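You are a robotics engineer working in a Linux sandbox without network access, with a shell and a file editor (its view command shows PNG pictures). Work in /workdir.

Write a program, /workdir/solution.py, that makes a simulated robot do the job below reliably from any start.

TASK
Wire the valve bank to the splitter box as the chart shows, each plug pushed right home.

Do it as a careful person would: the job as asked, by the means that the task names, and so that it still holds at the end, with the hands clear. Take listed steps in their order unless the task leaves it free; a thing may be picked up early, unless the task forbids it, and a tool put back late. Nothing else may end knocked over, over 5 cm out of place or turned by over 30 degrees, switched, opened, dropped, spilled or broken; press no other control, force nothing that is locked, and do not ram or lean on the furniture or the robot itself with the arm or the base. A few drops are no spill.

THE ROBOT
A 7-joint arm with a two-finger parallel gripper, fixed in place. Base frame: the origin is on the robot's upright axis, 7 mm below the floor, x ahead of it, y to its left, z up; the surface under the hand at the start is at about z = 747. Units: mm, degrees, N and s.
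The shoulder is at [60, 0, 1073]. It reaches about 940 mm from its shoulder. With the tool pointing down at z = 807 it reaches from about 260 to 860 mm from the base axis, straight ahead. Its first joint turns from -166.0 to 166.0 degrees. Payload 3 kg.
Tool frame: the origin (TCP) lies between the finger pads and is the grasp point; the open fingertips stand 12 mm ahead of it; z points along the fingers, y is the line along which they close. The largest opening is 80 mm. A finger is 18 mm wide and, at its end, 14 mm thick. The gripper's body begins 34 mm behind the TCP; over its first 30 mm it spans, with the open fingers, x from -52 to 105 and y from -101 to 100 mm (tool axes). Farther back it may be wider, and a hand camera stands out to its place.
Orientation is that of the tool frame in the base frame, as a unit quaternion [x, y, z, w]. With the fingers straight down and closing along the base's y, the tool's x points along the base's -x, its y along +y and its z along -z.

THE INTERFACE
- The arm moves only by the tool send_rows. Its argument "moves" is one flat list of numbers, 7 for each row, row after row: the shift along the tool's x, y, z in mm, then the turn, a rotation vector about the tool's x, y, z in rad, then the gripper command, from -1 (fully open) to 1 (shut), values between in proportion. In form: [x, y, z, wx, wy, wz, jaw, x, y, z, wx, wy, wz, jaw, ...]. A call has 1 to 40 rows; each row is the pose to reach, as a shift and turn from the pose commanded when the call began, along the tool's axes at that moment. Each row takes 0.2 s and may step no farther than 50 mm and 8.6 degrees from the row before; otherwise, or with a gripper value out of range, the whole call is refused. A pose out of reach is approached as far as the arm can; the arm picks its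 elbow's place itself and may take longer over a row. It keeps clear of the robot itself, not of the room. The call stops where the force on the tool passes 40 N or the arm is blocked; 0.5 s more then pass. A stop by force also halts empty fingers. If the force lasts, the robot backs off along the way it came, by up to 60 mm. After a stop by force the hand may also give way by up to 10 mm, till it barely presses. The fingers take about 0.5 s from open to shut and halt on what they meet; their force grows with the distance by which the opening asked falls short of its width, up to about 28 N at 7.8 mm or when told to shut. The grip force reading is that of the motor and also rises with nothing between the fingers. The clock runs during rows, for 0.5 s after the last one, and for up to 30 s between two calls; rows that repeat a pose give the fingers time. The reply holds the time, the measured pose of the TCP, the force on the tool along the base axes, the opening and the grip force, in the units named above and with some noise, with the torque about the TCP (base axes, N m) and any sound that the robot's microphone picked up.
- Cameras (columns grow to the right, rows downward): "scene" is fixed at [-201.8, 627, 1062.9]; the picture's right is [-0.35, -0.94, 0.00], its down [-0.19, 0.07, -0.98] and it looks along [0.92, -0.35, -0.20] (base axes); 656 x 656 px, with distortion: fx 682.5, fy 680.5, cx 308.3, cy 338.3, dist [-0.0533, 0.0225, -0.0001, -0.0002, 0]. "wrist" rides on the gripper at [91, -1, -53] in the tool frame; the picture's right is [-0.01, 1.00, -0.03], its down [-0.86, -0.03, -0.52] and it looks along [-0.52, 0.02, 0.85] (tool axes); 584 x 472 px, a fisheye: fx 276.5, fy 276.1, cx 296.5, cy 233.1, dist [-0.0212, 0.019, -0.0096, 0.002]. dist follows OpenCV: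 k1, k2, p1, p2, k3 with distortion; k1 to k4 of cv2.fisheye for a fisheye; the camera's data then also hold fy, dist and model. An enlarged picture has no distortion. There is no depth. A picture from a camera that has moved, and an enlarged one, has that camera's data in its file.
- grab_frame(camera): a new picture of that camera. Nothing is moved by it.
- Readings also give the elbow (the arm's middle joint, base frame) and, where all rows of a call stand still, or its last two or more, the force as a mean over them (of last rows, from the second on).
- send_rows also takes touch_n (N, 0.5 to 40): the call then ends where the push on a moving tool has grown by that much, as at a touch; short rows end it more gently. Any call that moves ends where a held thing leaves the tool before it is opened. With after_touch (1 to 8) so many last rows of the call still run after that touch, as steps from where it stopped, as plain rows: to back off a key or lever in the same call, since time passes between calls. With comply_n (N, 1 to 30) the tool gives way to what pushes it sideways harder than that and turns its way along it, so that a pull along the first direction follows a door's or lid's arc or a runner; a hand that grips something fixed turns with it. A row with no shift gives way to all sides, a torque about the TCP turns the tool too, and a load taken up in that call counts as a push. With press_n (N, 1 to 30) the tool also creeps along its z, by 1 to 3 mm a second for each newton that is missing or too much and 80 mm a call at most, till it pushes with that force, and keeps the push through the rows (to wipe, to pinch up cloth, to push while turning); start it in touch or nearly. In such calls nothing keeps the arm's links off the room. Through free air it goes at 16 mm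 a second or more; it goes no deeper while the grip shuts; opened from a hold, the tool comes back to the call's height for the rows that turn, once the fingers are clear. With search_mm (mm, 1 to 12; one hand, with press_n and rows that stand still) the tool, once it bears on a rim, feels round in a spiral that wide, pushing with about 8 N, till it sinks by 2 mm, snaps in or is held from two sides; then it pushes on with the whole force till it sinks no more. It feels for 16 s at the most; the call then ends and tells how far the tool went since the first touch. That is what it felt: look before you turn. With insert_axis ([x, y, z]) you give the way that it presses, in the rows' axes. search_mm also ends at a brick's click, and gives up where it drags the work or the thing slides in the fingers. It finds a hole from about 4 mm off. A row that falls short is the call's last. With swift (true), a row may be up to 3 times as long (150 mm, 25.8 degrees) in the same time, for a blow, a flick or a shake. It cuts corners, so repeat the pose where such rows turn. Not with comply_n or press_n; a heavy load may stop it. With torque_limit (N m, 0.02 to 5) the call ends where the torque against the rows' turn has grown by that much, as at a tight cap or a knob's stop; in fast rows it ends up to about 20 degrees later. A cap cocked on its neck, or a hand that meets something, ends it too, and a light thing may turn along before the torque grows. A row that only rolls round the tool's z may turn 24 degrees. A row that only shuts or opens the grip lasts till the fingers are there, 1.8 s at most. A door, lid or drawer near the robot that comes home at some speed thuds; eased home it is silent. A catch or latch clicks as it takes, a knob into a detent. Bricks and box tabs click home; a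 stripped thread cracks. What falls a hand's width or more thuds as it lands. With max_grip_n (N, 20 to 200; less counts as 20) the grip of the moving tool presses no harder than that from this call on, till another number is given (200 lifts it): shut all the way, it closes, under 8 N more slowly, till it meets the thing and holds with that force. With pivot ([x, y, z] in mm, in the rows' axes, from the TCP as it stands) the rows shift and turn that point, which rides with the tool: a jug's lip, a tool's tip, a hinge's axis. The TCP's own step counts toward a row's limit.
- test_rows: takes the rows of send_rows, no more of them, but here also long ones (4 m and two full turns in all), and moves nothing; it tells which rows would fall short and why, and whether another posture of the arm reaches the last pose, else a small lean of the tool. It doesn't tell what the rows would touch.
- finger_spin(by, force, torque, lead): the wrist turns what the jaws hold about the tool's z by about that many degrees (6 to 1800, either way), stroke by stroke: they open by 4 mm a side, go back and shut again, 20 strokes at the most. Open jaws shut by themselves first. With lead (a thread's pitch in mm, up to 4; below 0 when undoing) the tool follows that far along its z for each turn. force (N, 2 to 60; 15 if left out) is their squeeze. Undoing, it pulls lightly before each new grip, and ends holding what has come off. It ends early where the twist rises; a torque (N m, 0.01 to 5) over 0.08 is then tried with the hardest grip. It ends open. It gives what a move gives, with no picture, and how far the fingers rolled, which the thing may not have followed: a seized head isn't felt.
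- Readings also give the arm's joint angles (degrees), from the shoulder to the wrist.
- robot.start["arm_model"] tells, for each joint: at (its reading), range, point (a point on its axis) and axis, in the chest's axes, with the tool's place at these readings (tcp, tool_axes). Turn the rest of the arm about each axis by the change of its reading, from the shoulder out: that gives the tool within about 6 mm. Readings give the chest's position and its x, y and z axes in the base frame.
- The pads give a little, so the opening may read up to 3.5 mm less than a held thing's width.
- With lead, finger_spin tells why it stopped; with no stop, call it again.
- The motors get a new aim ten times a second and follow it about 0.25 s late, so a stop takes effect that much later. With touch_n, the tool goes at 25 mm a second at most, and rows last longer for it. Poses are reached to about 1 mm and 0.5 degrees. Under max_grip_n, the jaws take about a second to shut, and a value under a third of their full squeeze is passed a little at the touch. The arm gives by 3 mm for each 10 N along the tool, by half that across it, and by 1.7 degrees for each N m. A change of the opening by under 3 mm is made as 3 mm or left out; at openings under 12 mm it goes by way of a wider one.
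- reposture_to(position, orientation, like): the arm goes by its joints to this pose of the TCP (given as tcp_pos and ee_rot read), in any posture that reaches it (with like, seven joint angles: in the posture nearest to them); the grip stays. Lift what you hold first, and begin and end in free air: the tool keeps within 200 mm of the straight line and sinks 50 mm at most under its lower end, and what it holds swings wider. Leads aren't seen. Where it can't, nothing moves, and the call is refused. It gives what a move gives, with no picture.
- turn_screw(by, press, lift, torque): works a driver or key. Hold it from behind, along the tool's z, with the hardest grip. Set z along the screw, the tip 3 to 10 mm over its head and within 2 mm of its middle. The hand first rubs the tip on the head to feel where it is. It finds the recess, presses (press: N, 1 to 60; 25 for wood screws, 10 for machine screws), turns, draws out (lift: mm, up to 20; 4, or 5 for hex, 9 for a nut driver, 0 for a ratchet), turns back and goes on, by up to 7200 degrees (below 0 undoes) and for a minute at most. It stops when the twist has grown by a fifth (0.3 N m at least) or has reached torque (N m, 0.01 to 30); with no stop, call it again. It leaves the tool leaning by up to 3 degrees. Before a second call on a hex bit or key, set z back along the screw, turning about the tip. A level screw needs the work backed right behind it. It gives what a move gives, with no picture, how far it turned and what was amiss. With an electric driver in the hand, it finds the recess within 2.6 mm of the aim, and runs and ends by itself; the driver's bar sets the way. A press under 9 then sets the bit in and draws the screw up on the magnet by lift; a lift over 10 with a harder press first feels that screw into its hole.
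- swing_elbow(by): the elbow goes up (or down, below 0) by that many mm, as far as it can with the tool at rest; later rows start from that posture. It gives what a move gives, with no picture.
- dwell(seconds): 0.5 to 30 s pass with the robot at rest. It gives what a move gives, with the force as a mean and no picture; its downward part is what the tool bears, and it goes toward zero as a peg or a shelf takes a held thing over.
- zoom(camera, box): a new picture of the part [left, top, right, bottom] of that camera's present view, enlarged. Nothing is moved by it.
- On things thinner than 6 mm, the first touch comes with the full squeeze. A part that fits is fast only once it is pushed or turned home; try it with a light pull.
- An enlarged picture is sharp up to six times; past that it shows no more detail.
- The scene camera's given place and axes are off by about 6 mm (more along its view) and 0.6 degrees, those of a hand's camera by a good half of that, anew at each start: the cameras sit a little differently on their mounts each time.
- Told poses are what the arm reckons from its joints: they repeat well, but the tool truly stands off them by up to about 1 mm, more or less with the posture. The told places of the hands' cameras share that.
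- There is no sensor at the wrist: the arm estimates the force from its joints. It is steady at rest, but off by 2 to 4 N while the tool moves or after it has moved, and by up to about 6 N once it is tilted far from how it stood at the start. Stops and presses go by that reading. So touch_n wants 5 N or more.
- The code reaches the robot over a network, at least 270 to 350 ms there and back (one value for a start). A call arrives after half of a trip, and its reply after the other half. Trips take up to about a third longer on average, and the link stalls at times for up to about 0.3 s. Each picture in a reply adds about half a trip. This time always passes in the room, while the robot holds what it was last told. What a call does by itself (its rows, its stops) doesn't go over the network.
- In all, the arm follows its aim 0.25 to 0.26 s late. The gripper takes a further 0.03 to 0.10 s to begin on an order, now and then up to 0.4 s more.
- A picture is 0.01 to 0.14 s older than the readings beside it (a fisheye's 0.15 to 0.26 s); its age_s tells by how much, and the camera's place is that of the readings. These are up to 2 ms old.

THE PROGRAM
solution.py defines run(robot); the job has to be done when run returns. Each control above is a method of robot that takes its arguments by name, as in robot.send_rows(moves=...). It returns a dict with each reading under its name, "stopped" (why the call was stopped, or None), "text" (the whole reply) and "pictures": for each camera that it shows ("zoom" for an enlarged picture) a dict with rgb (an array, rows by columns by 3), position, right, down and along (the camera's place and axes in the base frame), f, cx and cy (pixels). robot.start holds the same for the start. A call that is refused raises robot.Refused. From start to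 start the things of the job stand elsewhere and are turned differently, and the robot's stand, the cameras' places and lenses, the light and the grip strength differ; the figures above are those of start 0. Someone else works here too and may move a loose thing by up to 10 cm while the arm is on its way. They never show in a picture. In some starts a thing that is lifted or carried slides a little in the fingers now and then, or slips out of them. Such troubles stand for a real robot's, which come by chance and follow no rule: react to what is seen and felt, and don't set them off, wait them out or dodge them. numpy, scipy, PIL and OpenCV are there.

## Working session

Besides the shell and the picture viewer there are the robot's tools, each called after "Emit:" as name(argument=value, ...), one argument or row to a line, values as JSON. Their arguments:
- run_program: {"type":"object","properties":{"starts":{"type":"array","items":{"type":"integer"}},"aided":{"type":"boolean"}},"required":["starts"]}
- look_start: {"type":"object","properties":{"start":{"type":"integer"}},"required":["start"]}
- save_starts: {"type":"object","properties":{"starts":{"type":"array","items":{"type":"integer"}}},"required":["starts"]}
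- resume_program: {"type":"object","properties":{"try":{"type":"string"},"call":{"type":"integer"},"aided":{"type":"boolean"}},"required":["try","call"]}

Start 0 reads:
time_s: 0.0
tcp_pos: [319.9, 402.3, 1069.6]
ee_rot: [0.0, 1.0, 0.0, 0.0]
ft_force: [0.0, 0.0, 0.0]
moment: [0.0, 0.0, 0.0]
gripper_width: 80.1
gripper_force: 0.1
joint angles: [56.8, -11.5, 0.3, 131.8, 0.1, 59.7, 57.1]
elbow: [69.1, 15.0, 1398.9]
chest position: [0.2, -0.0, 1072.7]
chest axes: [[1.0, 0.0004, 0.0], [-0.0004, 1.0, 0.0], [0.0, 0.0, 1.0]]
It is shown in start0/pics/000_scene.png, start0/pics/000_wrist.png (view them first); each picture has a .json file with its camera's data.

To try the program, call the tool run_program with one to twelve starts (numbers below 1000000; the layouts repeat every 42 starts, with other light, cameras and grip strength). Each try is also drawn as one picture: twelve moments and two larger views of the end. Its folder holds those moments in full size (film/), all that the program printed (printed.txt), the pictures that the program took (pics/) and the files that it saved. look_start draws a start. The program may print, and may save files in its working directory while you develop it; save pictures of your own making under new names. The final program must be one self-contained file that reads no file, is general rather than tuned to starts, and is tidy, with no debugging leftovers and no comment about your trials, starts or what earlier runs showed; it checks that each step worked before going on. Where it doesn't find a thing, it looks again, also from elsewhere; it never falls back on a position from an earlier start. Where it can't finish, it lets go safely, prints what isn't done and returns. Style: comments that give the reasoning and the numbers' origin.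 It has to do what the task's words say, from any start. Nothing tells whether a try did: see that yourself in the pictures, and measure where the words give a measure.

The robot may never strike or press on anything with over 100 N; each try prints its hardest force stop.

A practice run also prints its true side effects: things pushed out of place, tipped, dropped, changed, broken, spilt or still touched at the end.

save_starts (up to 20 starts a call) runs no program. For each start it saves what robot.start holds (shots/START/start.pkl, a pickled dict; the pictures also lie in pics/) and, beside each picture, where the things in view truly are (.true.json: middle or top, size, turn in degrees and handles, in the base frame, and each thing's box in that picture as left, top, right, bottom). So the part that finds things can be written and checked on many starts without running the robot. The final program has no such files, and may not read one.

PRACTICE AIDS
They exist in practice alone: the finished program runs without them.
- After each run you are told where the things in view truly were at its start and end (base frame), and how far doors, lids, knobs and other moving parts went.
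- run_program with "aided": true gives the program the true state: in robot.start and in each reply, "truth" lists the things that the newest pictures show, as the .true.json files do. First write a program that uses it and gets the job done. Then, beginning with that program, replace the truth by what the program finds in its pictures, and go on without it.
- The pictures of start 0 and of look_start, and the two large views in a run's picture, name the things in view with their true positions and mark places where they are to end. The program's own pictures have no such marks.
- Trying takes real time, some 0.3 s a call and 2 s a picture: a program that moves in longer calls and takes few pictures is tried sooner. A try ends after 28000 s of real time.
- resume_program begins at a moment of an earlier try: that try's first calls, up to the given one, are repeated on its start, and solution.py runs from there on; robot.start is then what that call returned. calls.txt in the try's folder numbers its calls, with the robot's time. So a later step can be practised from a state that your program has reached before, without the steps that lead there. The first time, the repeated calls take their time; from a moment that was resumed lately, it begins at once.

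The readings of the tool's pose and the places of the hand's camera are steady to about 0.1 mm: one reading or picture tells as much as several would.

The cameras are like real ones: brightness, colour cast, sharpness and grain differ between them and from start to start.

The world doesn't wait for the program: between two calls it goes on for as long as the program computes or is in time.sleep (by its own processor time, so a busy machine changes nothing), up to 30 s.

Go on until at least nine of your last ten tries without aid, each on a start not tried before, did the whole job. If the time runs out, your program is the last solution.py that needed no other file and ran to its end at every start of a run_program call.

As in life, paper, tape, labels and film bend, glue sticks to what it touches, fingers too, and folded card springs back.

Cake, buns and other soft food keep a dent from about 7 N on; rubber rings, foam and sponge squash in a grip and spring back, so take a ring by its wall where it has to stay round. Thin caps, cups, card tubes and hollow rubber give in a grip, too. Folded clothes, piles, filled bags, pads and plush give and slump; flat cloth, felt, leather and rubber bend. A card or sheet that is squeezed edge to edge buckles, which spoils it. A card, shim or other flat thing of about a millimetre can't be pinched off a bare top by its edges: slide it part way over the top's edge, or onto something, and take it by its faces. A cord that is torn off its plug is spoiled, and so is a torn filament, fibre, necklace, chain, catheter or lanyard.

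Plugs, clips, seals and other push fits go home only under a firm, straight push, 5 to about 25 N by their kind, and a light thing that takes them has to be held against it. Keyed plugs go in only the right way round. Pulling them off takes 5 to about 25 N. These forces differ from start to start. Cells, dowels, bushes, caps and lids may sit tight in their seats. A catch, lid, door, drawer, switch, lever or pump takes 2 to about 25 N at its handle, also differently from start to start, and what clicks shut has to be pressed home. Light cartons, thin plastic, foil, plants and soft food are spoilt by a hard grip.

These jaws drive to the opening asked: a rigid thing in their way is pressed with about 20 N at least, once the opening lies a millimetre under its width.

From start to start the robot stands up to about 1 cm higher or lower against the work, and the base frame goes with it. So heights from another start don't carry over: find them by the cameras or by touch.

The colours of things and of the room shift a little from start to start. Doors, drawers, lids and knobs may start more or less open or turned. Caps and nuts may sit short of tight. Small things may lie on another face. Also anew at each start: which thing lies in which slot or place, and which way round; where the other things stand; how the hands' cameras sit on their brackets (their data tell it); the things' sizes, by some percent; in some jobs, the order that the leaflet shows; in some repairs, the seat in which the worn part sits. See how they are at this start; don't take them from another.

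View /workdir/start0/pics/000_scene.png

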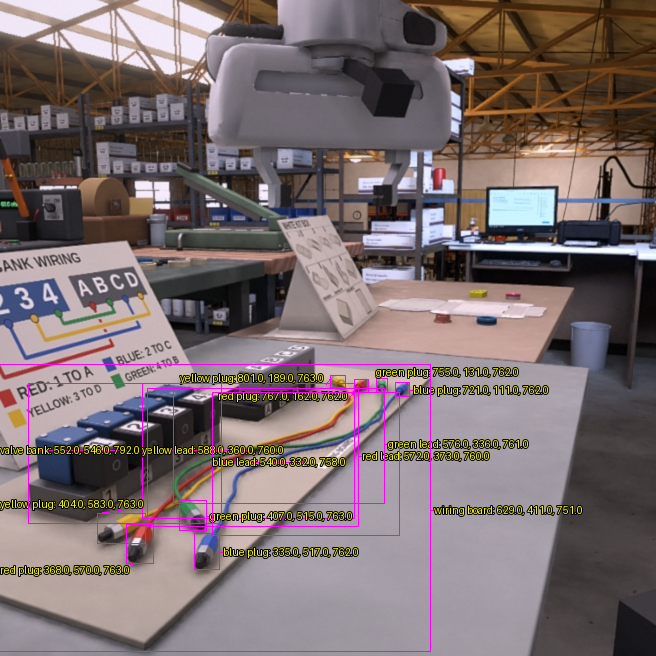

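View /workdir/start0/pics/000_wrist.png

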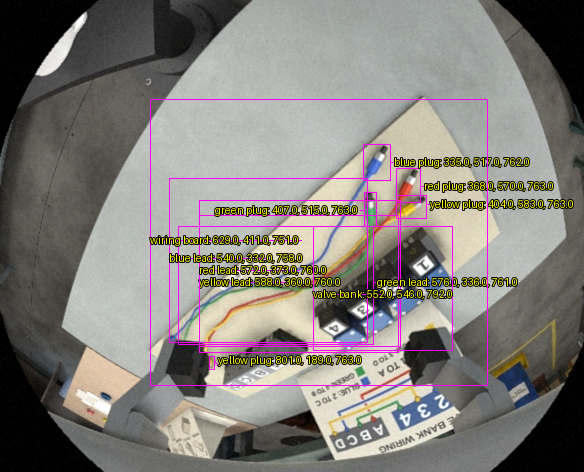

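```bash
cd /workdir; ls -laR . | head -50; cat start0/pics/*.json; nproc; free -g; python3 -c "import cv2, numpy, scipy; print(cv2.__version__, numpy.__version__, scipy.__version__)"
```

```text
.:
total 16
drwxr-xr-x  4 agent agent 4096 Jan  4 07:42 .
drwxr-xr-x 22 root  root  4096 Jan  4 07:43 ..
drwxr-xr-x  2 agent agent 4096 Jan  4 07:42 pics
drwxr-xr-x  3 agent agent 4096 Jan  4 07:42 start0

./pics:
total 8
drwxr-xr-x 2 agent agent 4096 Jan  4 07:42 .
drwxr-xr-x 4 agent agent 4096 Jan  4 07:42 ..

./start0:
total 12
drwxr-xr-x 3 agent agent 4096 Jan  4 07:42 .
drwxr-xr-x 4 agent agent 4096 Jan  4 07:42 ..
drwxr-xr-x 2 agent agent 4096 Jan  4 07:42 pics

./start0/pics:
total 1028
drwxr-xr-x 2 agent agent   4096 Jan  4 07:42 .
drwxr-xr-x 3 agent agent   4096 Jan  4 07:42 ..
-rw-r--r-- 1 agent agent    278 Jan  1  1970 000_scene.json
-rw-r--r-- 1 agent agent 583886 Jan  1  1970 000_scene.png
-rw-r--r-- 1 agent agent    269 Jan  1  1970 000_wrist.json
-rw-r--r-- 1 agent agent 448306 Jan  1  1970 000_wrist.png
{"position": [-201.8, 627.0, 1062.9], "right": [-0.3542, -0.9352, 0.0], "down": [-0.1911, 0.0724, -0.9789], "along": [0.9154, -0.3467, -0.2043], "f": 682.5, "cx": 308.3, "cy": 338.3, "fy": 680.5, "dist": [-0.0533, 0.0225, -0.0001, -0.0002, 0], "model": "radial", "age_s": 0.048}{"position": [229.1, 402.2, 1121.8], "right": [0.0127, 0.9995, 0.0304], "down": [0.8553, -0.0266, 0.5175], "along": [0.518, 0.0195, -0.8551], "f": 276.5, "cx": 296.5, "cy": 233.1, "fy": 276.1, "dist": [-0.0212, 0.019, -0.0096, 0.002], "model": "fisheye", "age_s": 0.19}2
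               total        used        free      shared  buff/cache   available
Mem:               3           0           3           0           0           3
Swap:              0           0           0
4.12.0 2.3.5 1.16.1
```

Emit:
save_starts(
  starts=[0,1,2,3,4,5,6,7,8,9,10,11,12,13,14,15,16,17,18,19],
)

```text
shots/0: start.pkl, pics/000_scene.true.json, pics/000_wrist.true.json
shots/1: start.pkl, pics/000_scene.true.json, pics/000_wrist.true.json
shots/2: start.pkl, pics/000_scene.true.json, pics/000_wrist.true.json
shots/3: start.pkl, pics/000_scene.true.json, pics/000_wrist.true.json
shots/4: start.pkl, pics/000_scene.true.json, pics/000_wrist.true.json
shots/5: start.pkl, pics/000_scene.true.json, pics/000_wrist.true.json
shots/6: start.pkl, pics/000_scene.true.json, pics/000_wrist.true.json
shots/7: start.pkl, pics/000_scene.true.json, pics/000_wrist.true.json
shots/8: start.pkl, pics/000_scene.true.json, pics/000_wrist.true.json
shots/9: start.pkl, pics/000_scene.true.json, pics/000_wrist.true.json
shots/10: start.pkl, pics/000_scene.true.json, pics/000_wrist.true.json
shots/11: start.pkl, pics/000_scene.true.json, pics/000_wrist.true.json
shots/12: start.pkl, pics/000_scene.true.json, pics/000_wrist.true.json
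shots/13: start.pkl, pics/000_scene.true.json, pics/000_wrist.true.json
shots/14: start.pkl, pics/000_scene.true.json, pics/000_wrist.true.json
shots/15: start.pkl, pics/000_scene.true.json, pics/000_wrist.true.json
shots/16: start.pkl, pics/000_scene.true.json, pics/000_wrist.true.json
shots/17: start.pkl, pics/000_scene.true.json, pics/000_wrist.true.json
shots/18: start.pkl, pics/000_scene.true.json, pics/000_wrist.true.json
shots/19: start.pkl, pics/000_scene.true.json, pics/000_wrist.true.json
```

Emit:
look_start(
  start=1,
)

```text
time_s: 0.0
tcp_pos: [401.4, 86.0, 1089.3]
ee_rot: [0.0, 1.0, 0.0, 0.0]
ft_force: [0.0, 0.0, 0.0]
moment: [0.0, 0.0, 0.0]
gripper_width: 80.0
gripper_force: 0.0
joint angles: [13.1, -36.3, 0.9, 150.2, 0.6, 66.1, 13.7]
elbow: [-58.1, -26.1, 1377.0]
chest position: [-0.0, -0.2, 1073.2]
chest axes: [[1.0, 0.0, 0.0], [0.0, 1.0, 0.0], [0.0, 0.0, 1.0]]
pictures: runs/002_start1/pics/000_scene.png, runs/002_start1/pics/000_wrist.png
```

```bash
cd /workdir; ls shots/0 shots/0/pics; cat shots/0/pics/000_scene.true.json; echo; cat shots/0/pics/000_wrist.true.json; echo; python3 -c "
import pickle
d=pickle.load(open('shots/0/start.pkl','rb'))
for k,v in d.items():
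    if k=='pictures':
        for c,p in v.items(): print(c,{a:(b if a!='rgb' else b.shape) for a,b in p.items()})
    else: print(k,v)
"
```

```text
shots/0:
pics
start.pkl

shots/0/pics:
000_scene.json
000_scene.png
000_scene.true.json
000_wrist.json
000_wrist.png
000_wrist.true.json
{"time_s": 0.0, "things": [{"name": "yellow lead", "centre": [588.0, 360.0, 760.0], "corners": [[777.0, 191.0, 764.0], [419.0, 563.0, 762.0], [419.0, 563.0, 762.0], [771.0, 191.0, 765.0]], "top_z": 765.0, "box": [142, 383, 354, 518]}, {"name": "yellow plug", "centre": [404.0, 583.0, 763.0], "size": [15.0, 15.0, 53.0], "yaw": 37.0, "tilt": 91, "foot_top_z": [755.0, 771.0], "box": [97, 513, 145, 543]}, {"name": "yellow plug", "centre": [801.0, 189.0, 763.0], "size": [15.0, 15.0, 53.0], "yaw": -94.0, "tilt": 87, "foot_top_z": [754.0, 772.0], "box": [330, 375, 345, 387]}, {"name": "red lead", "centre": [572.0, 373.0, 760.0], "corners": [[749.0, 179.0, 762.0], [391.0, 561.0, 765.0], [391.0, 561.0, 765.0], [749.0, 179.0, 762.0]], "top_z": 765.0, "box": [147, 388, 358, 526]}, {"name": "red plug", "centre": [368.0, 570.0, 763.0], "size": [15.0, 15.0, 53.0], "yaw": 67.0, "tilt": 87, "foot_top_z": [754.0, 772.0], "box": [126, 524, 153, 563]}, {"name": "red plug", "centre": [767.0, 162.0, 762.0], "size": [15.0, 15.0, 53.0], "yaw": -133.0, "tilt": 90, "foot_top_z": [755.0, 770.0], "box": [354, 379, 368, 392]}, {"name": "green lead", "centre": [576.0, 336.0, 761.0], "corners": [[733.0, 141.0, 762.0], [483.0, 517.0, 765.0], [431.0, 519.0, 765.0], [733.0, 141.0, 762.0]], "top_z": 765.0, "box": [173, 388, 384, 503]}, {"name": "green plug", "centre": [407.0, 515.0, 763.0], "size": [15.0, 15.0, 53.0], "yaw": 98.0, "tilt": 87, "foot_top_z": [754.0, 772.0], "box": [179, 500, 206, 530]}, {"name": "green plug",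 "centre": [755.0, 131.0, 762.0], "size": [15.0, 15.0, 53.0], "yaw": -114.0, "tilt": 90, "foot_top_z": [755.0, 770.0], "box": [376, 378, 387, 392]}, {"name": "blue lead", "centre": [540.0, 332.0, 758.0], "corners": [[704.0, 128.0, 762.0], [356.0, 506.0, 762.0], [356.0, 506.0, 762.0], [704.0, 128.0, 762.0]], "top_z": 762.0, "box": [212, 392, 399, 535]}, {"name": "blue plug", "centre": [335.0, 517.0, 762.0], "size": [15.0, 15.0, 53.0], "yaw": 63.0, "tilt": 90, "foot_top_z": [755.0, 770.0], "box": [194, 533, 219, 569]}, {"name": "blue plug", "centre": [721.0, 111.0, 762.0], "size": [15.0, 15.0, 53.0], "yaw": -136.0, "tilt": 90, "foot_top_z": [755.0, 770.0], "box": [395, 382, 409, 396]}, {"name": "valve bank", "centre": [552.0, 546.0, 792.0], "size": [248.0, 87.0, 74.0], "yaw": -46.0, "tilt": 0, "foot_top_z": [755.0, 829.0], "box": [28, 383, 221, 523]}, {"name": "wiring board", "centre": [629.0, 411.0, 751.0], "size": [800.0, 320.0, 8.0], "yaw": -46.0, "tilt": 0, "foot_top_z": [747.0, 755.0], "box": [-46, 364, 430, 651]}]}
{"time_s": 0.0, "things": [{"name": "yellow lead", "centre": [588.0, 360.0, 760.0], "corners": [[777.0, 191.0, 764.0], [419.0, 563.0, 762.0], [419.0, 563.0, 762.0], [771.0, 191.0, 765.0]], "top_z": 765.0, "box": [199, 215, 398, 352]}, {"name": "yellow plug", "centre": [404.0, 583.0, 763.0], "size": [15.0, 15.0, 53.0], "yaw": 37.0, "tilt": 91, "foot_top_z": [755.0, 771.0], "box": [396, 195, 426, 218]}, {"name": "yellow plug", "centre": [801.0, 189.0, 763.0], "size": [15.0, 15.0, 53.0], "yaw": -94.0, "tilt": 87, "foot_top_z": [754.0, 772.0], "box": [209, 356, 214, 369]}, {"name": "red lead", "centre": [572.0, 373.0, 760.0], "corners": [[749.0, 179.0, 762.0], [391.0, 561.0, 765.0], [391.0, 561.0, 765.0], [749.0, 179.0, 762.0]], "top_z": 765.0, "box": [199, 200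, 400, 346]}, {"name": "red plug", "centre": [368.0, 570.0, 763.0], "size": [15.0, 15.0, 53.0], "yaw": 67.0, "tilt": 87, "foot_top_z": [754.0, 772.0], "box": [396, 168, 420, 202]}, {"name": "red plug", "centre": [767.0, 162.0, 762.0], "size": [15.0, 15.0, 53.0], "yaw": -133.0, "tilt": 90, "foot_top_z": [755.0, 770.0]}, {"name": "green lead", "centre": [576.0, 336.0, 761.0], "corners": [[733.0, 141.0, 762.0], [483.0, 517.0, 765.0], [431.0, 519.0, 765.0], [733.0, 141.0, 762.0]], "top_z": 765.0, "box": [178, 226, 373, 344]}, {"name": "green plug", "centre": [407.0, 515.0, 763.0], "size": [15.0, 15.0, 53.0], "yaw": 98.0, "tilt": 87, "foot_top_z": [754.0, 772.0], "box": [364, 192, 376, 226]}, {"name": "green plug", "centre": [755.0, 131.0, 762.0], "size": [15.0, 15.0, 53.0], "yaw": -114.0, "tilt": 90, "foot_top_z": [755.0, 770.0]}, {"name": "blue lead", "centre": [540.0, 332.0, 758.0], "corners": [[704.0, 128.0, 762.0], [356.0, 506.0, 762.0], [356.0, 506.0, 762.0], [704.0, 128.0, 762.0]], "top_z": 762.0, "box": [169, 178, 367, 342]}, {"name": "blue plug", "centre": [335.0, 517.0, 762.0], "size": [15.0, 15.0, 53.0], "yaw": 63.0, "tilt": 90, "foot_top_z": [755.0, 770.0], "box": [363, 144, 390, 180]}, {"name": "blue plug", "centre": [721.0, 111.0, 762.0], "size": [15.0, 15.0, 53.0], "yaw": -136.0, "tilt": 90, "foot_top_z": [755.0, 770.0]}, {"name": "valve bank", "centre": [552.0, 546.0, 792.0], "size": [248.0, 87.0, 74.0], "yaw": -46.0, "tilt": 0, "foot_top_z": [755.0, 829.0], "box": [313, 226, 452, 350]}, {"name": "wiring board", "centre": [629.0, 411.0, 751.0], "size": [800.0, 320.0, 8.0], "yaw": -46.0, "tilt": 0, "foot_top_z": [747.0, 755.0], "box": [150, 99, 487, 385]}]}
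stopped None
text time_s: 0.0
tcp_pos: [319.9, 402.3, 1069.6]
ee_rot: [0.0, 1.0, 0.0, 0.0]
ft_force: [0.0, 0.0, 0.0]
moment: [0.0, 0.0, 0.0]
gripper_width: 80.1
gripper_force: 0.1
joint angles: [56.8, -11.5, 0.3, 131.8, 0.1, 59.7, 57.1]
elbow: [69.1, 15.0, 1398.9]
chest position: [0.2, -0.0, 1072.7]
chest axes: [[1.0, 0.0004, 0.0], [-0.0004, 1.0, 0.0], [0.0, 0.0, 1.0]]
time_s 0.0
tcp_pos [319.9, 402.3, 1069.6]
ee_rot [0.0, 1.0, 0.0, 0.0]
ft_force [0.0, 0.0, 0.0]
moment [0.0, 0.0, 0.0]
gripper_width 80.1
gripper_force 0.1
joint angles [56.8, -11.5, 0.3, 131.8, 0.1, 59.7, 57.1]
elbow [69.1, 15.0, 1398.9]
chest position [0.2, -0.0, 1072.7]
chest axes [[1.0, 0.0004, 0.0], [-0.0004, 1.0, 0.0], [0.0, 0.0, 1.0]]
scene {'position': array([-201.8,  627. , 1062.9]), 'right': array([-0.3542, -0.9352,  0.    ]), 'down': array([-0.1911,  0.0724, -0.9789]), 'along': array([ 0.9154, -0.3467, -0.2043]), 'f': 682.5, 'cx': 308.3, 'cy': 338.3, 'fy': 680.5, 'dist': array([-0.0533,  0.0225, -0.0001, -0.0002,  0.    ]), 'model': 'radial', 'age_s': 0.048, 'rgb': (656, 656, 3)}
wrist {'position': array([ 229.1,  402.2, 1121.8]), 'right': array([0.0127, 0.9995, 0.0304]), 'down': array([ 0.8553, -0.0266,  0.5175]), 'along': array([ 0.518 ,  0.0195, -0.8551]), 'f': 276.5, 'cx': 296.5, 'cy': 233.1, 'fy': 276.1, 'dist': array([-0.0212,  0.019 , -0.0096,  0.002 ]), 'model': 'fisheye', 'age_s': 0.19, 'rgb': (472, 584, 3)}
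arm_model {'at': [56.81, -11.53, 0.28, 131.84, 0.07, 59.68, 57.07], 'range': [[-164.0, 164.0], [-99.0, 99.0], [-164.0, 164.0], [6.0, 174.0], [-164.0, 164.0], [-33.0, 179.0], [-209.0, 119.0]], 'point': [[60.0, 0.0, 0.0], [60.0, 0.0, 0.0], [25.4, -52.9, 309.6], [69.3, 15.0, 326.1], [272.2, 328.2, 203.6], [272.2, 328.2, 203.6], [320.1, 402.0, 96.6]], 'axis': [[0.0, 0.0, 1.0], [-0.8369, 0.5474, 0.0], [-0.1094, -0.1673, 0.9798], [-0.8394, 0.5435, -0.001], [0.4696, 0.7245, -0.5046], [-0.8391, 0.544, 0.0001], [0.0, 0.0003, -1.0]], 'slides': [False, False, False, False, False, False, False], 'tcp': [320.1, 402.1, -3.4], 'tool_axes': [[-1.0, 0.0005, 0.0], [0.0005, 1.0, 0.0003], [0.0, 0.0003, -1.0]]}
```

View /workdir/runs/002_start1/pics/000_scene.png

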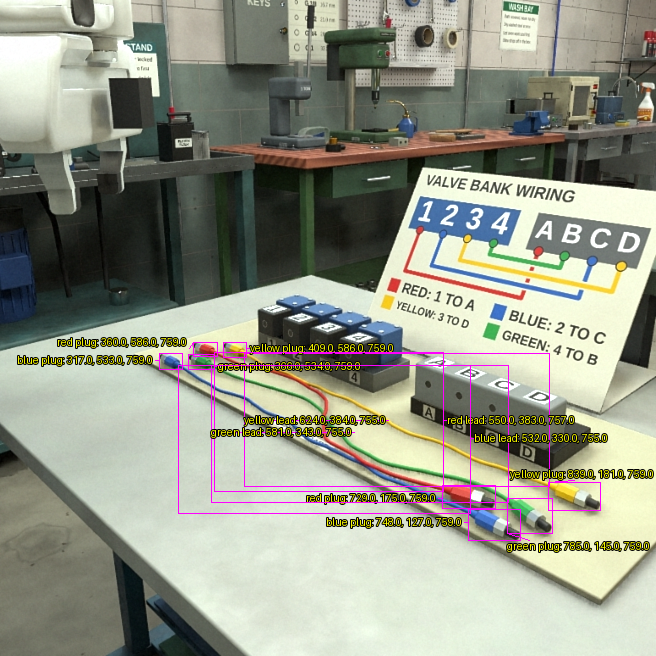

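View /workdir/runs/002_start1/pics/000_wrist.png

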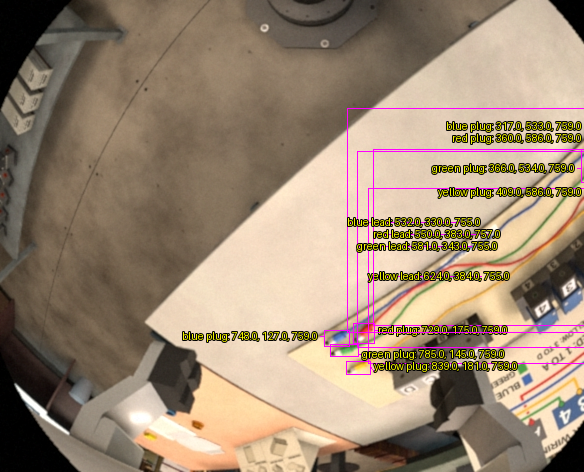

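Emit:
save_starts(
  starts=[20,21,22,23,24,25,26,27,28,29],
)

```text
shots/20: start.pkl, pics/000_scene.true.json, pics/000_wrist.true.json
shots/21: start.pkl, pics/000_scene.true.json, pics/000_wrist.true.json
shots/22: start.pkl, pics/000_scene.true.json, pics/000_wrist.true.json
shots/23: start.pkl, pics/000_scene.true.json, pics/000_wrist.true.json
shots/24: start.pkl, pics/000_scene.true.json, pics/000_wrist.true.json
shots/25: start.pkl, pics/000_scene.true.json, pics/000_wrist.true.json
shots/26: start.pkl, pics/000_scene.true.json, pics/000_wrist.true.json
shots/27: start.pkl, pics/000_scene.true.json, pics/000_wrist.true.json
shots/28: start.pkl, pics/000_scene.true.json, pics/000_wrist.true.json
shots/29: start.pkl, pics/000_scene.true.json, pics/000_wrist.true.json
```

```bash
cd /workdir; mkdir -p dev; cat > dev/mont.py <<'E'
import sys, numpy as np
from PIL import Image, ImageDraw
def mont(files, out, cols=4, w=490):
    ims=[Image.open(f).convert('RGB') if isinstance(f,str) else Image.fromarray(f) for f in files]
    ims=[i.resize((w,int(i.height*w/i.width)),Image.LANCZOS) for i in ims]
    h=max(i.height for i in ims); rows=(len(ims)+cols-1)//cols
    M=Image.new('RGB',(cols*w,rows*h))
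    for k,i in enumerate(ims):
        M.paste(i,((k%cols)*w,(k//cols)*h))
        if isinstance(files[k],str): ImageDraw.Draw(M).text(((k%cols)*w+3,(k//cols)*h+3),files[k][-34:],fill=(255,0,255))
    M.save(out)
if __name__=='__main__':
    mont(sys.argv[4:],sys.argv[1],int(sys.argv[2]),int(sys.argv[3]))
E
python3 dev/mont.py /tmp/m1.png 4 490 $(for i in $(seq 0 11); do echo shots/$i/pics/000_scene.png; done)
python3 dev/mont.py /tmp/m2.png 5 400 $(for i in $(seq 12 29); do echo shots/$i/pics/000_scene.png; done)
python3 - <<'E'
import json,pickle,numpy as np
for s in range(30):
    d=pickle.load(open(f'shots/{s}/start.pkl','rb'))
    T={}
    for c in ['scene','wrist']:
        for t in json.load(open(f'shots/{s}/pics/000_{c}.true.json'))['things']:
            T[(t['name'],tuple(t['centre']))]=t
    b=[t for t in T.values() if t['name']=='wiring board'][0]
    a=np.radians(b['yaw']);R=np.array([[np.cos(a),np.sin(a)],[-np.sin(a),np.cos(a)]])
    print(s,d['tcp_pos'],d['pictures']['scene']['position'],'board',b['centre'],b['size'],b['yaw'],[(t['name'],(R@(np.array(t['centre'][:2])-b['centre'][:2])).round(),t.get('size'),t.get('yaw')) for t in T.values() if 'plug' not in t['name'] and 'lead' not in t['name'] and 'board' not in t['name']])
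E
```

```text
0 [319.9, 402.3, 1069.6] [-201.8  627.  1062.9] board [629.0, 411.0, 751.0] [800.0, 320.0, 8.0] -46.0 [('valve bank', array([-151.,   38.]), [248.0, 87.0, 74.0], -46.0)]Traceback (most recent call last):
  File "<stdin>", line 8, in <module>
IndexError: list index out of range
```

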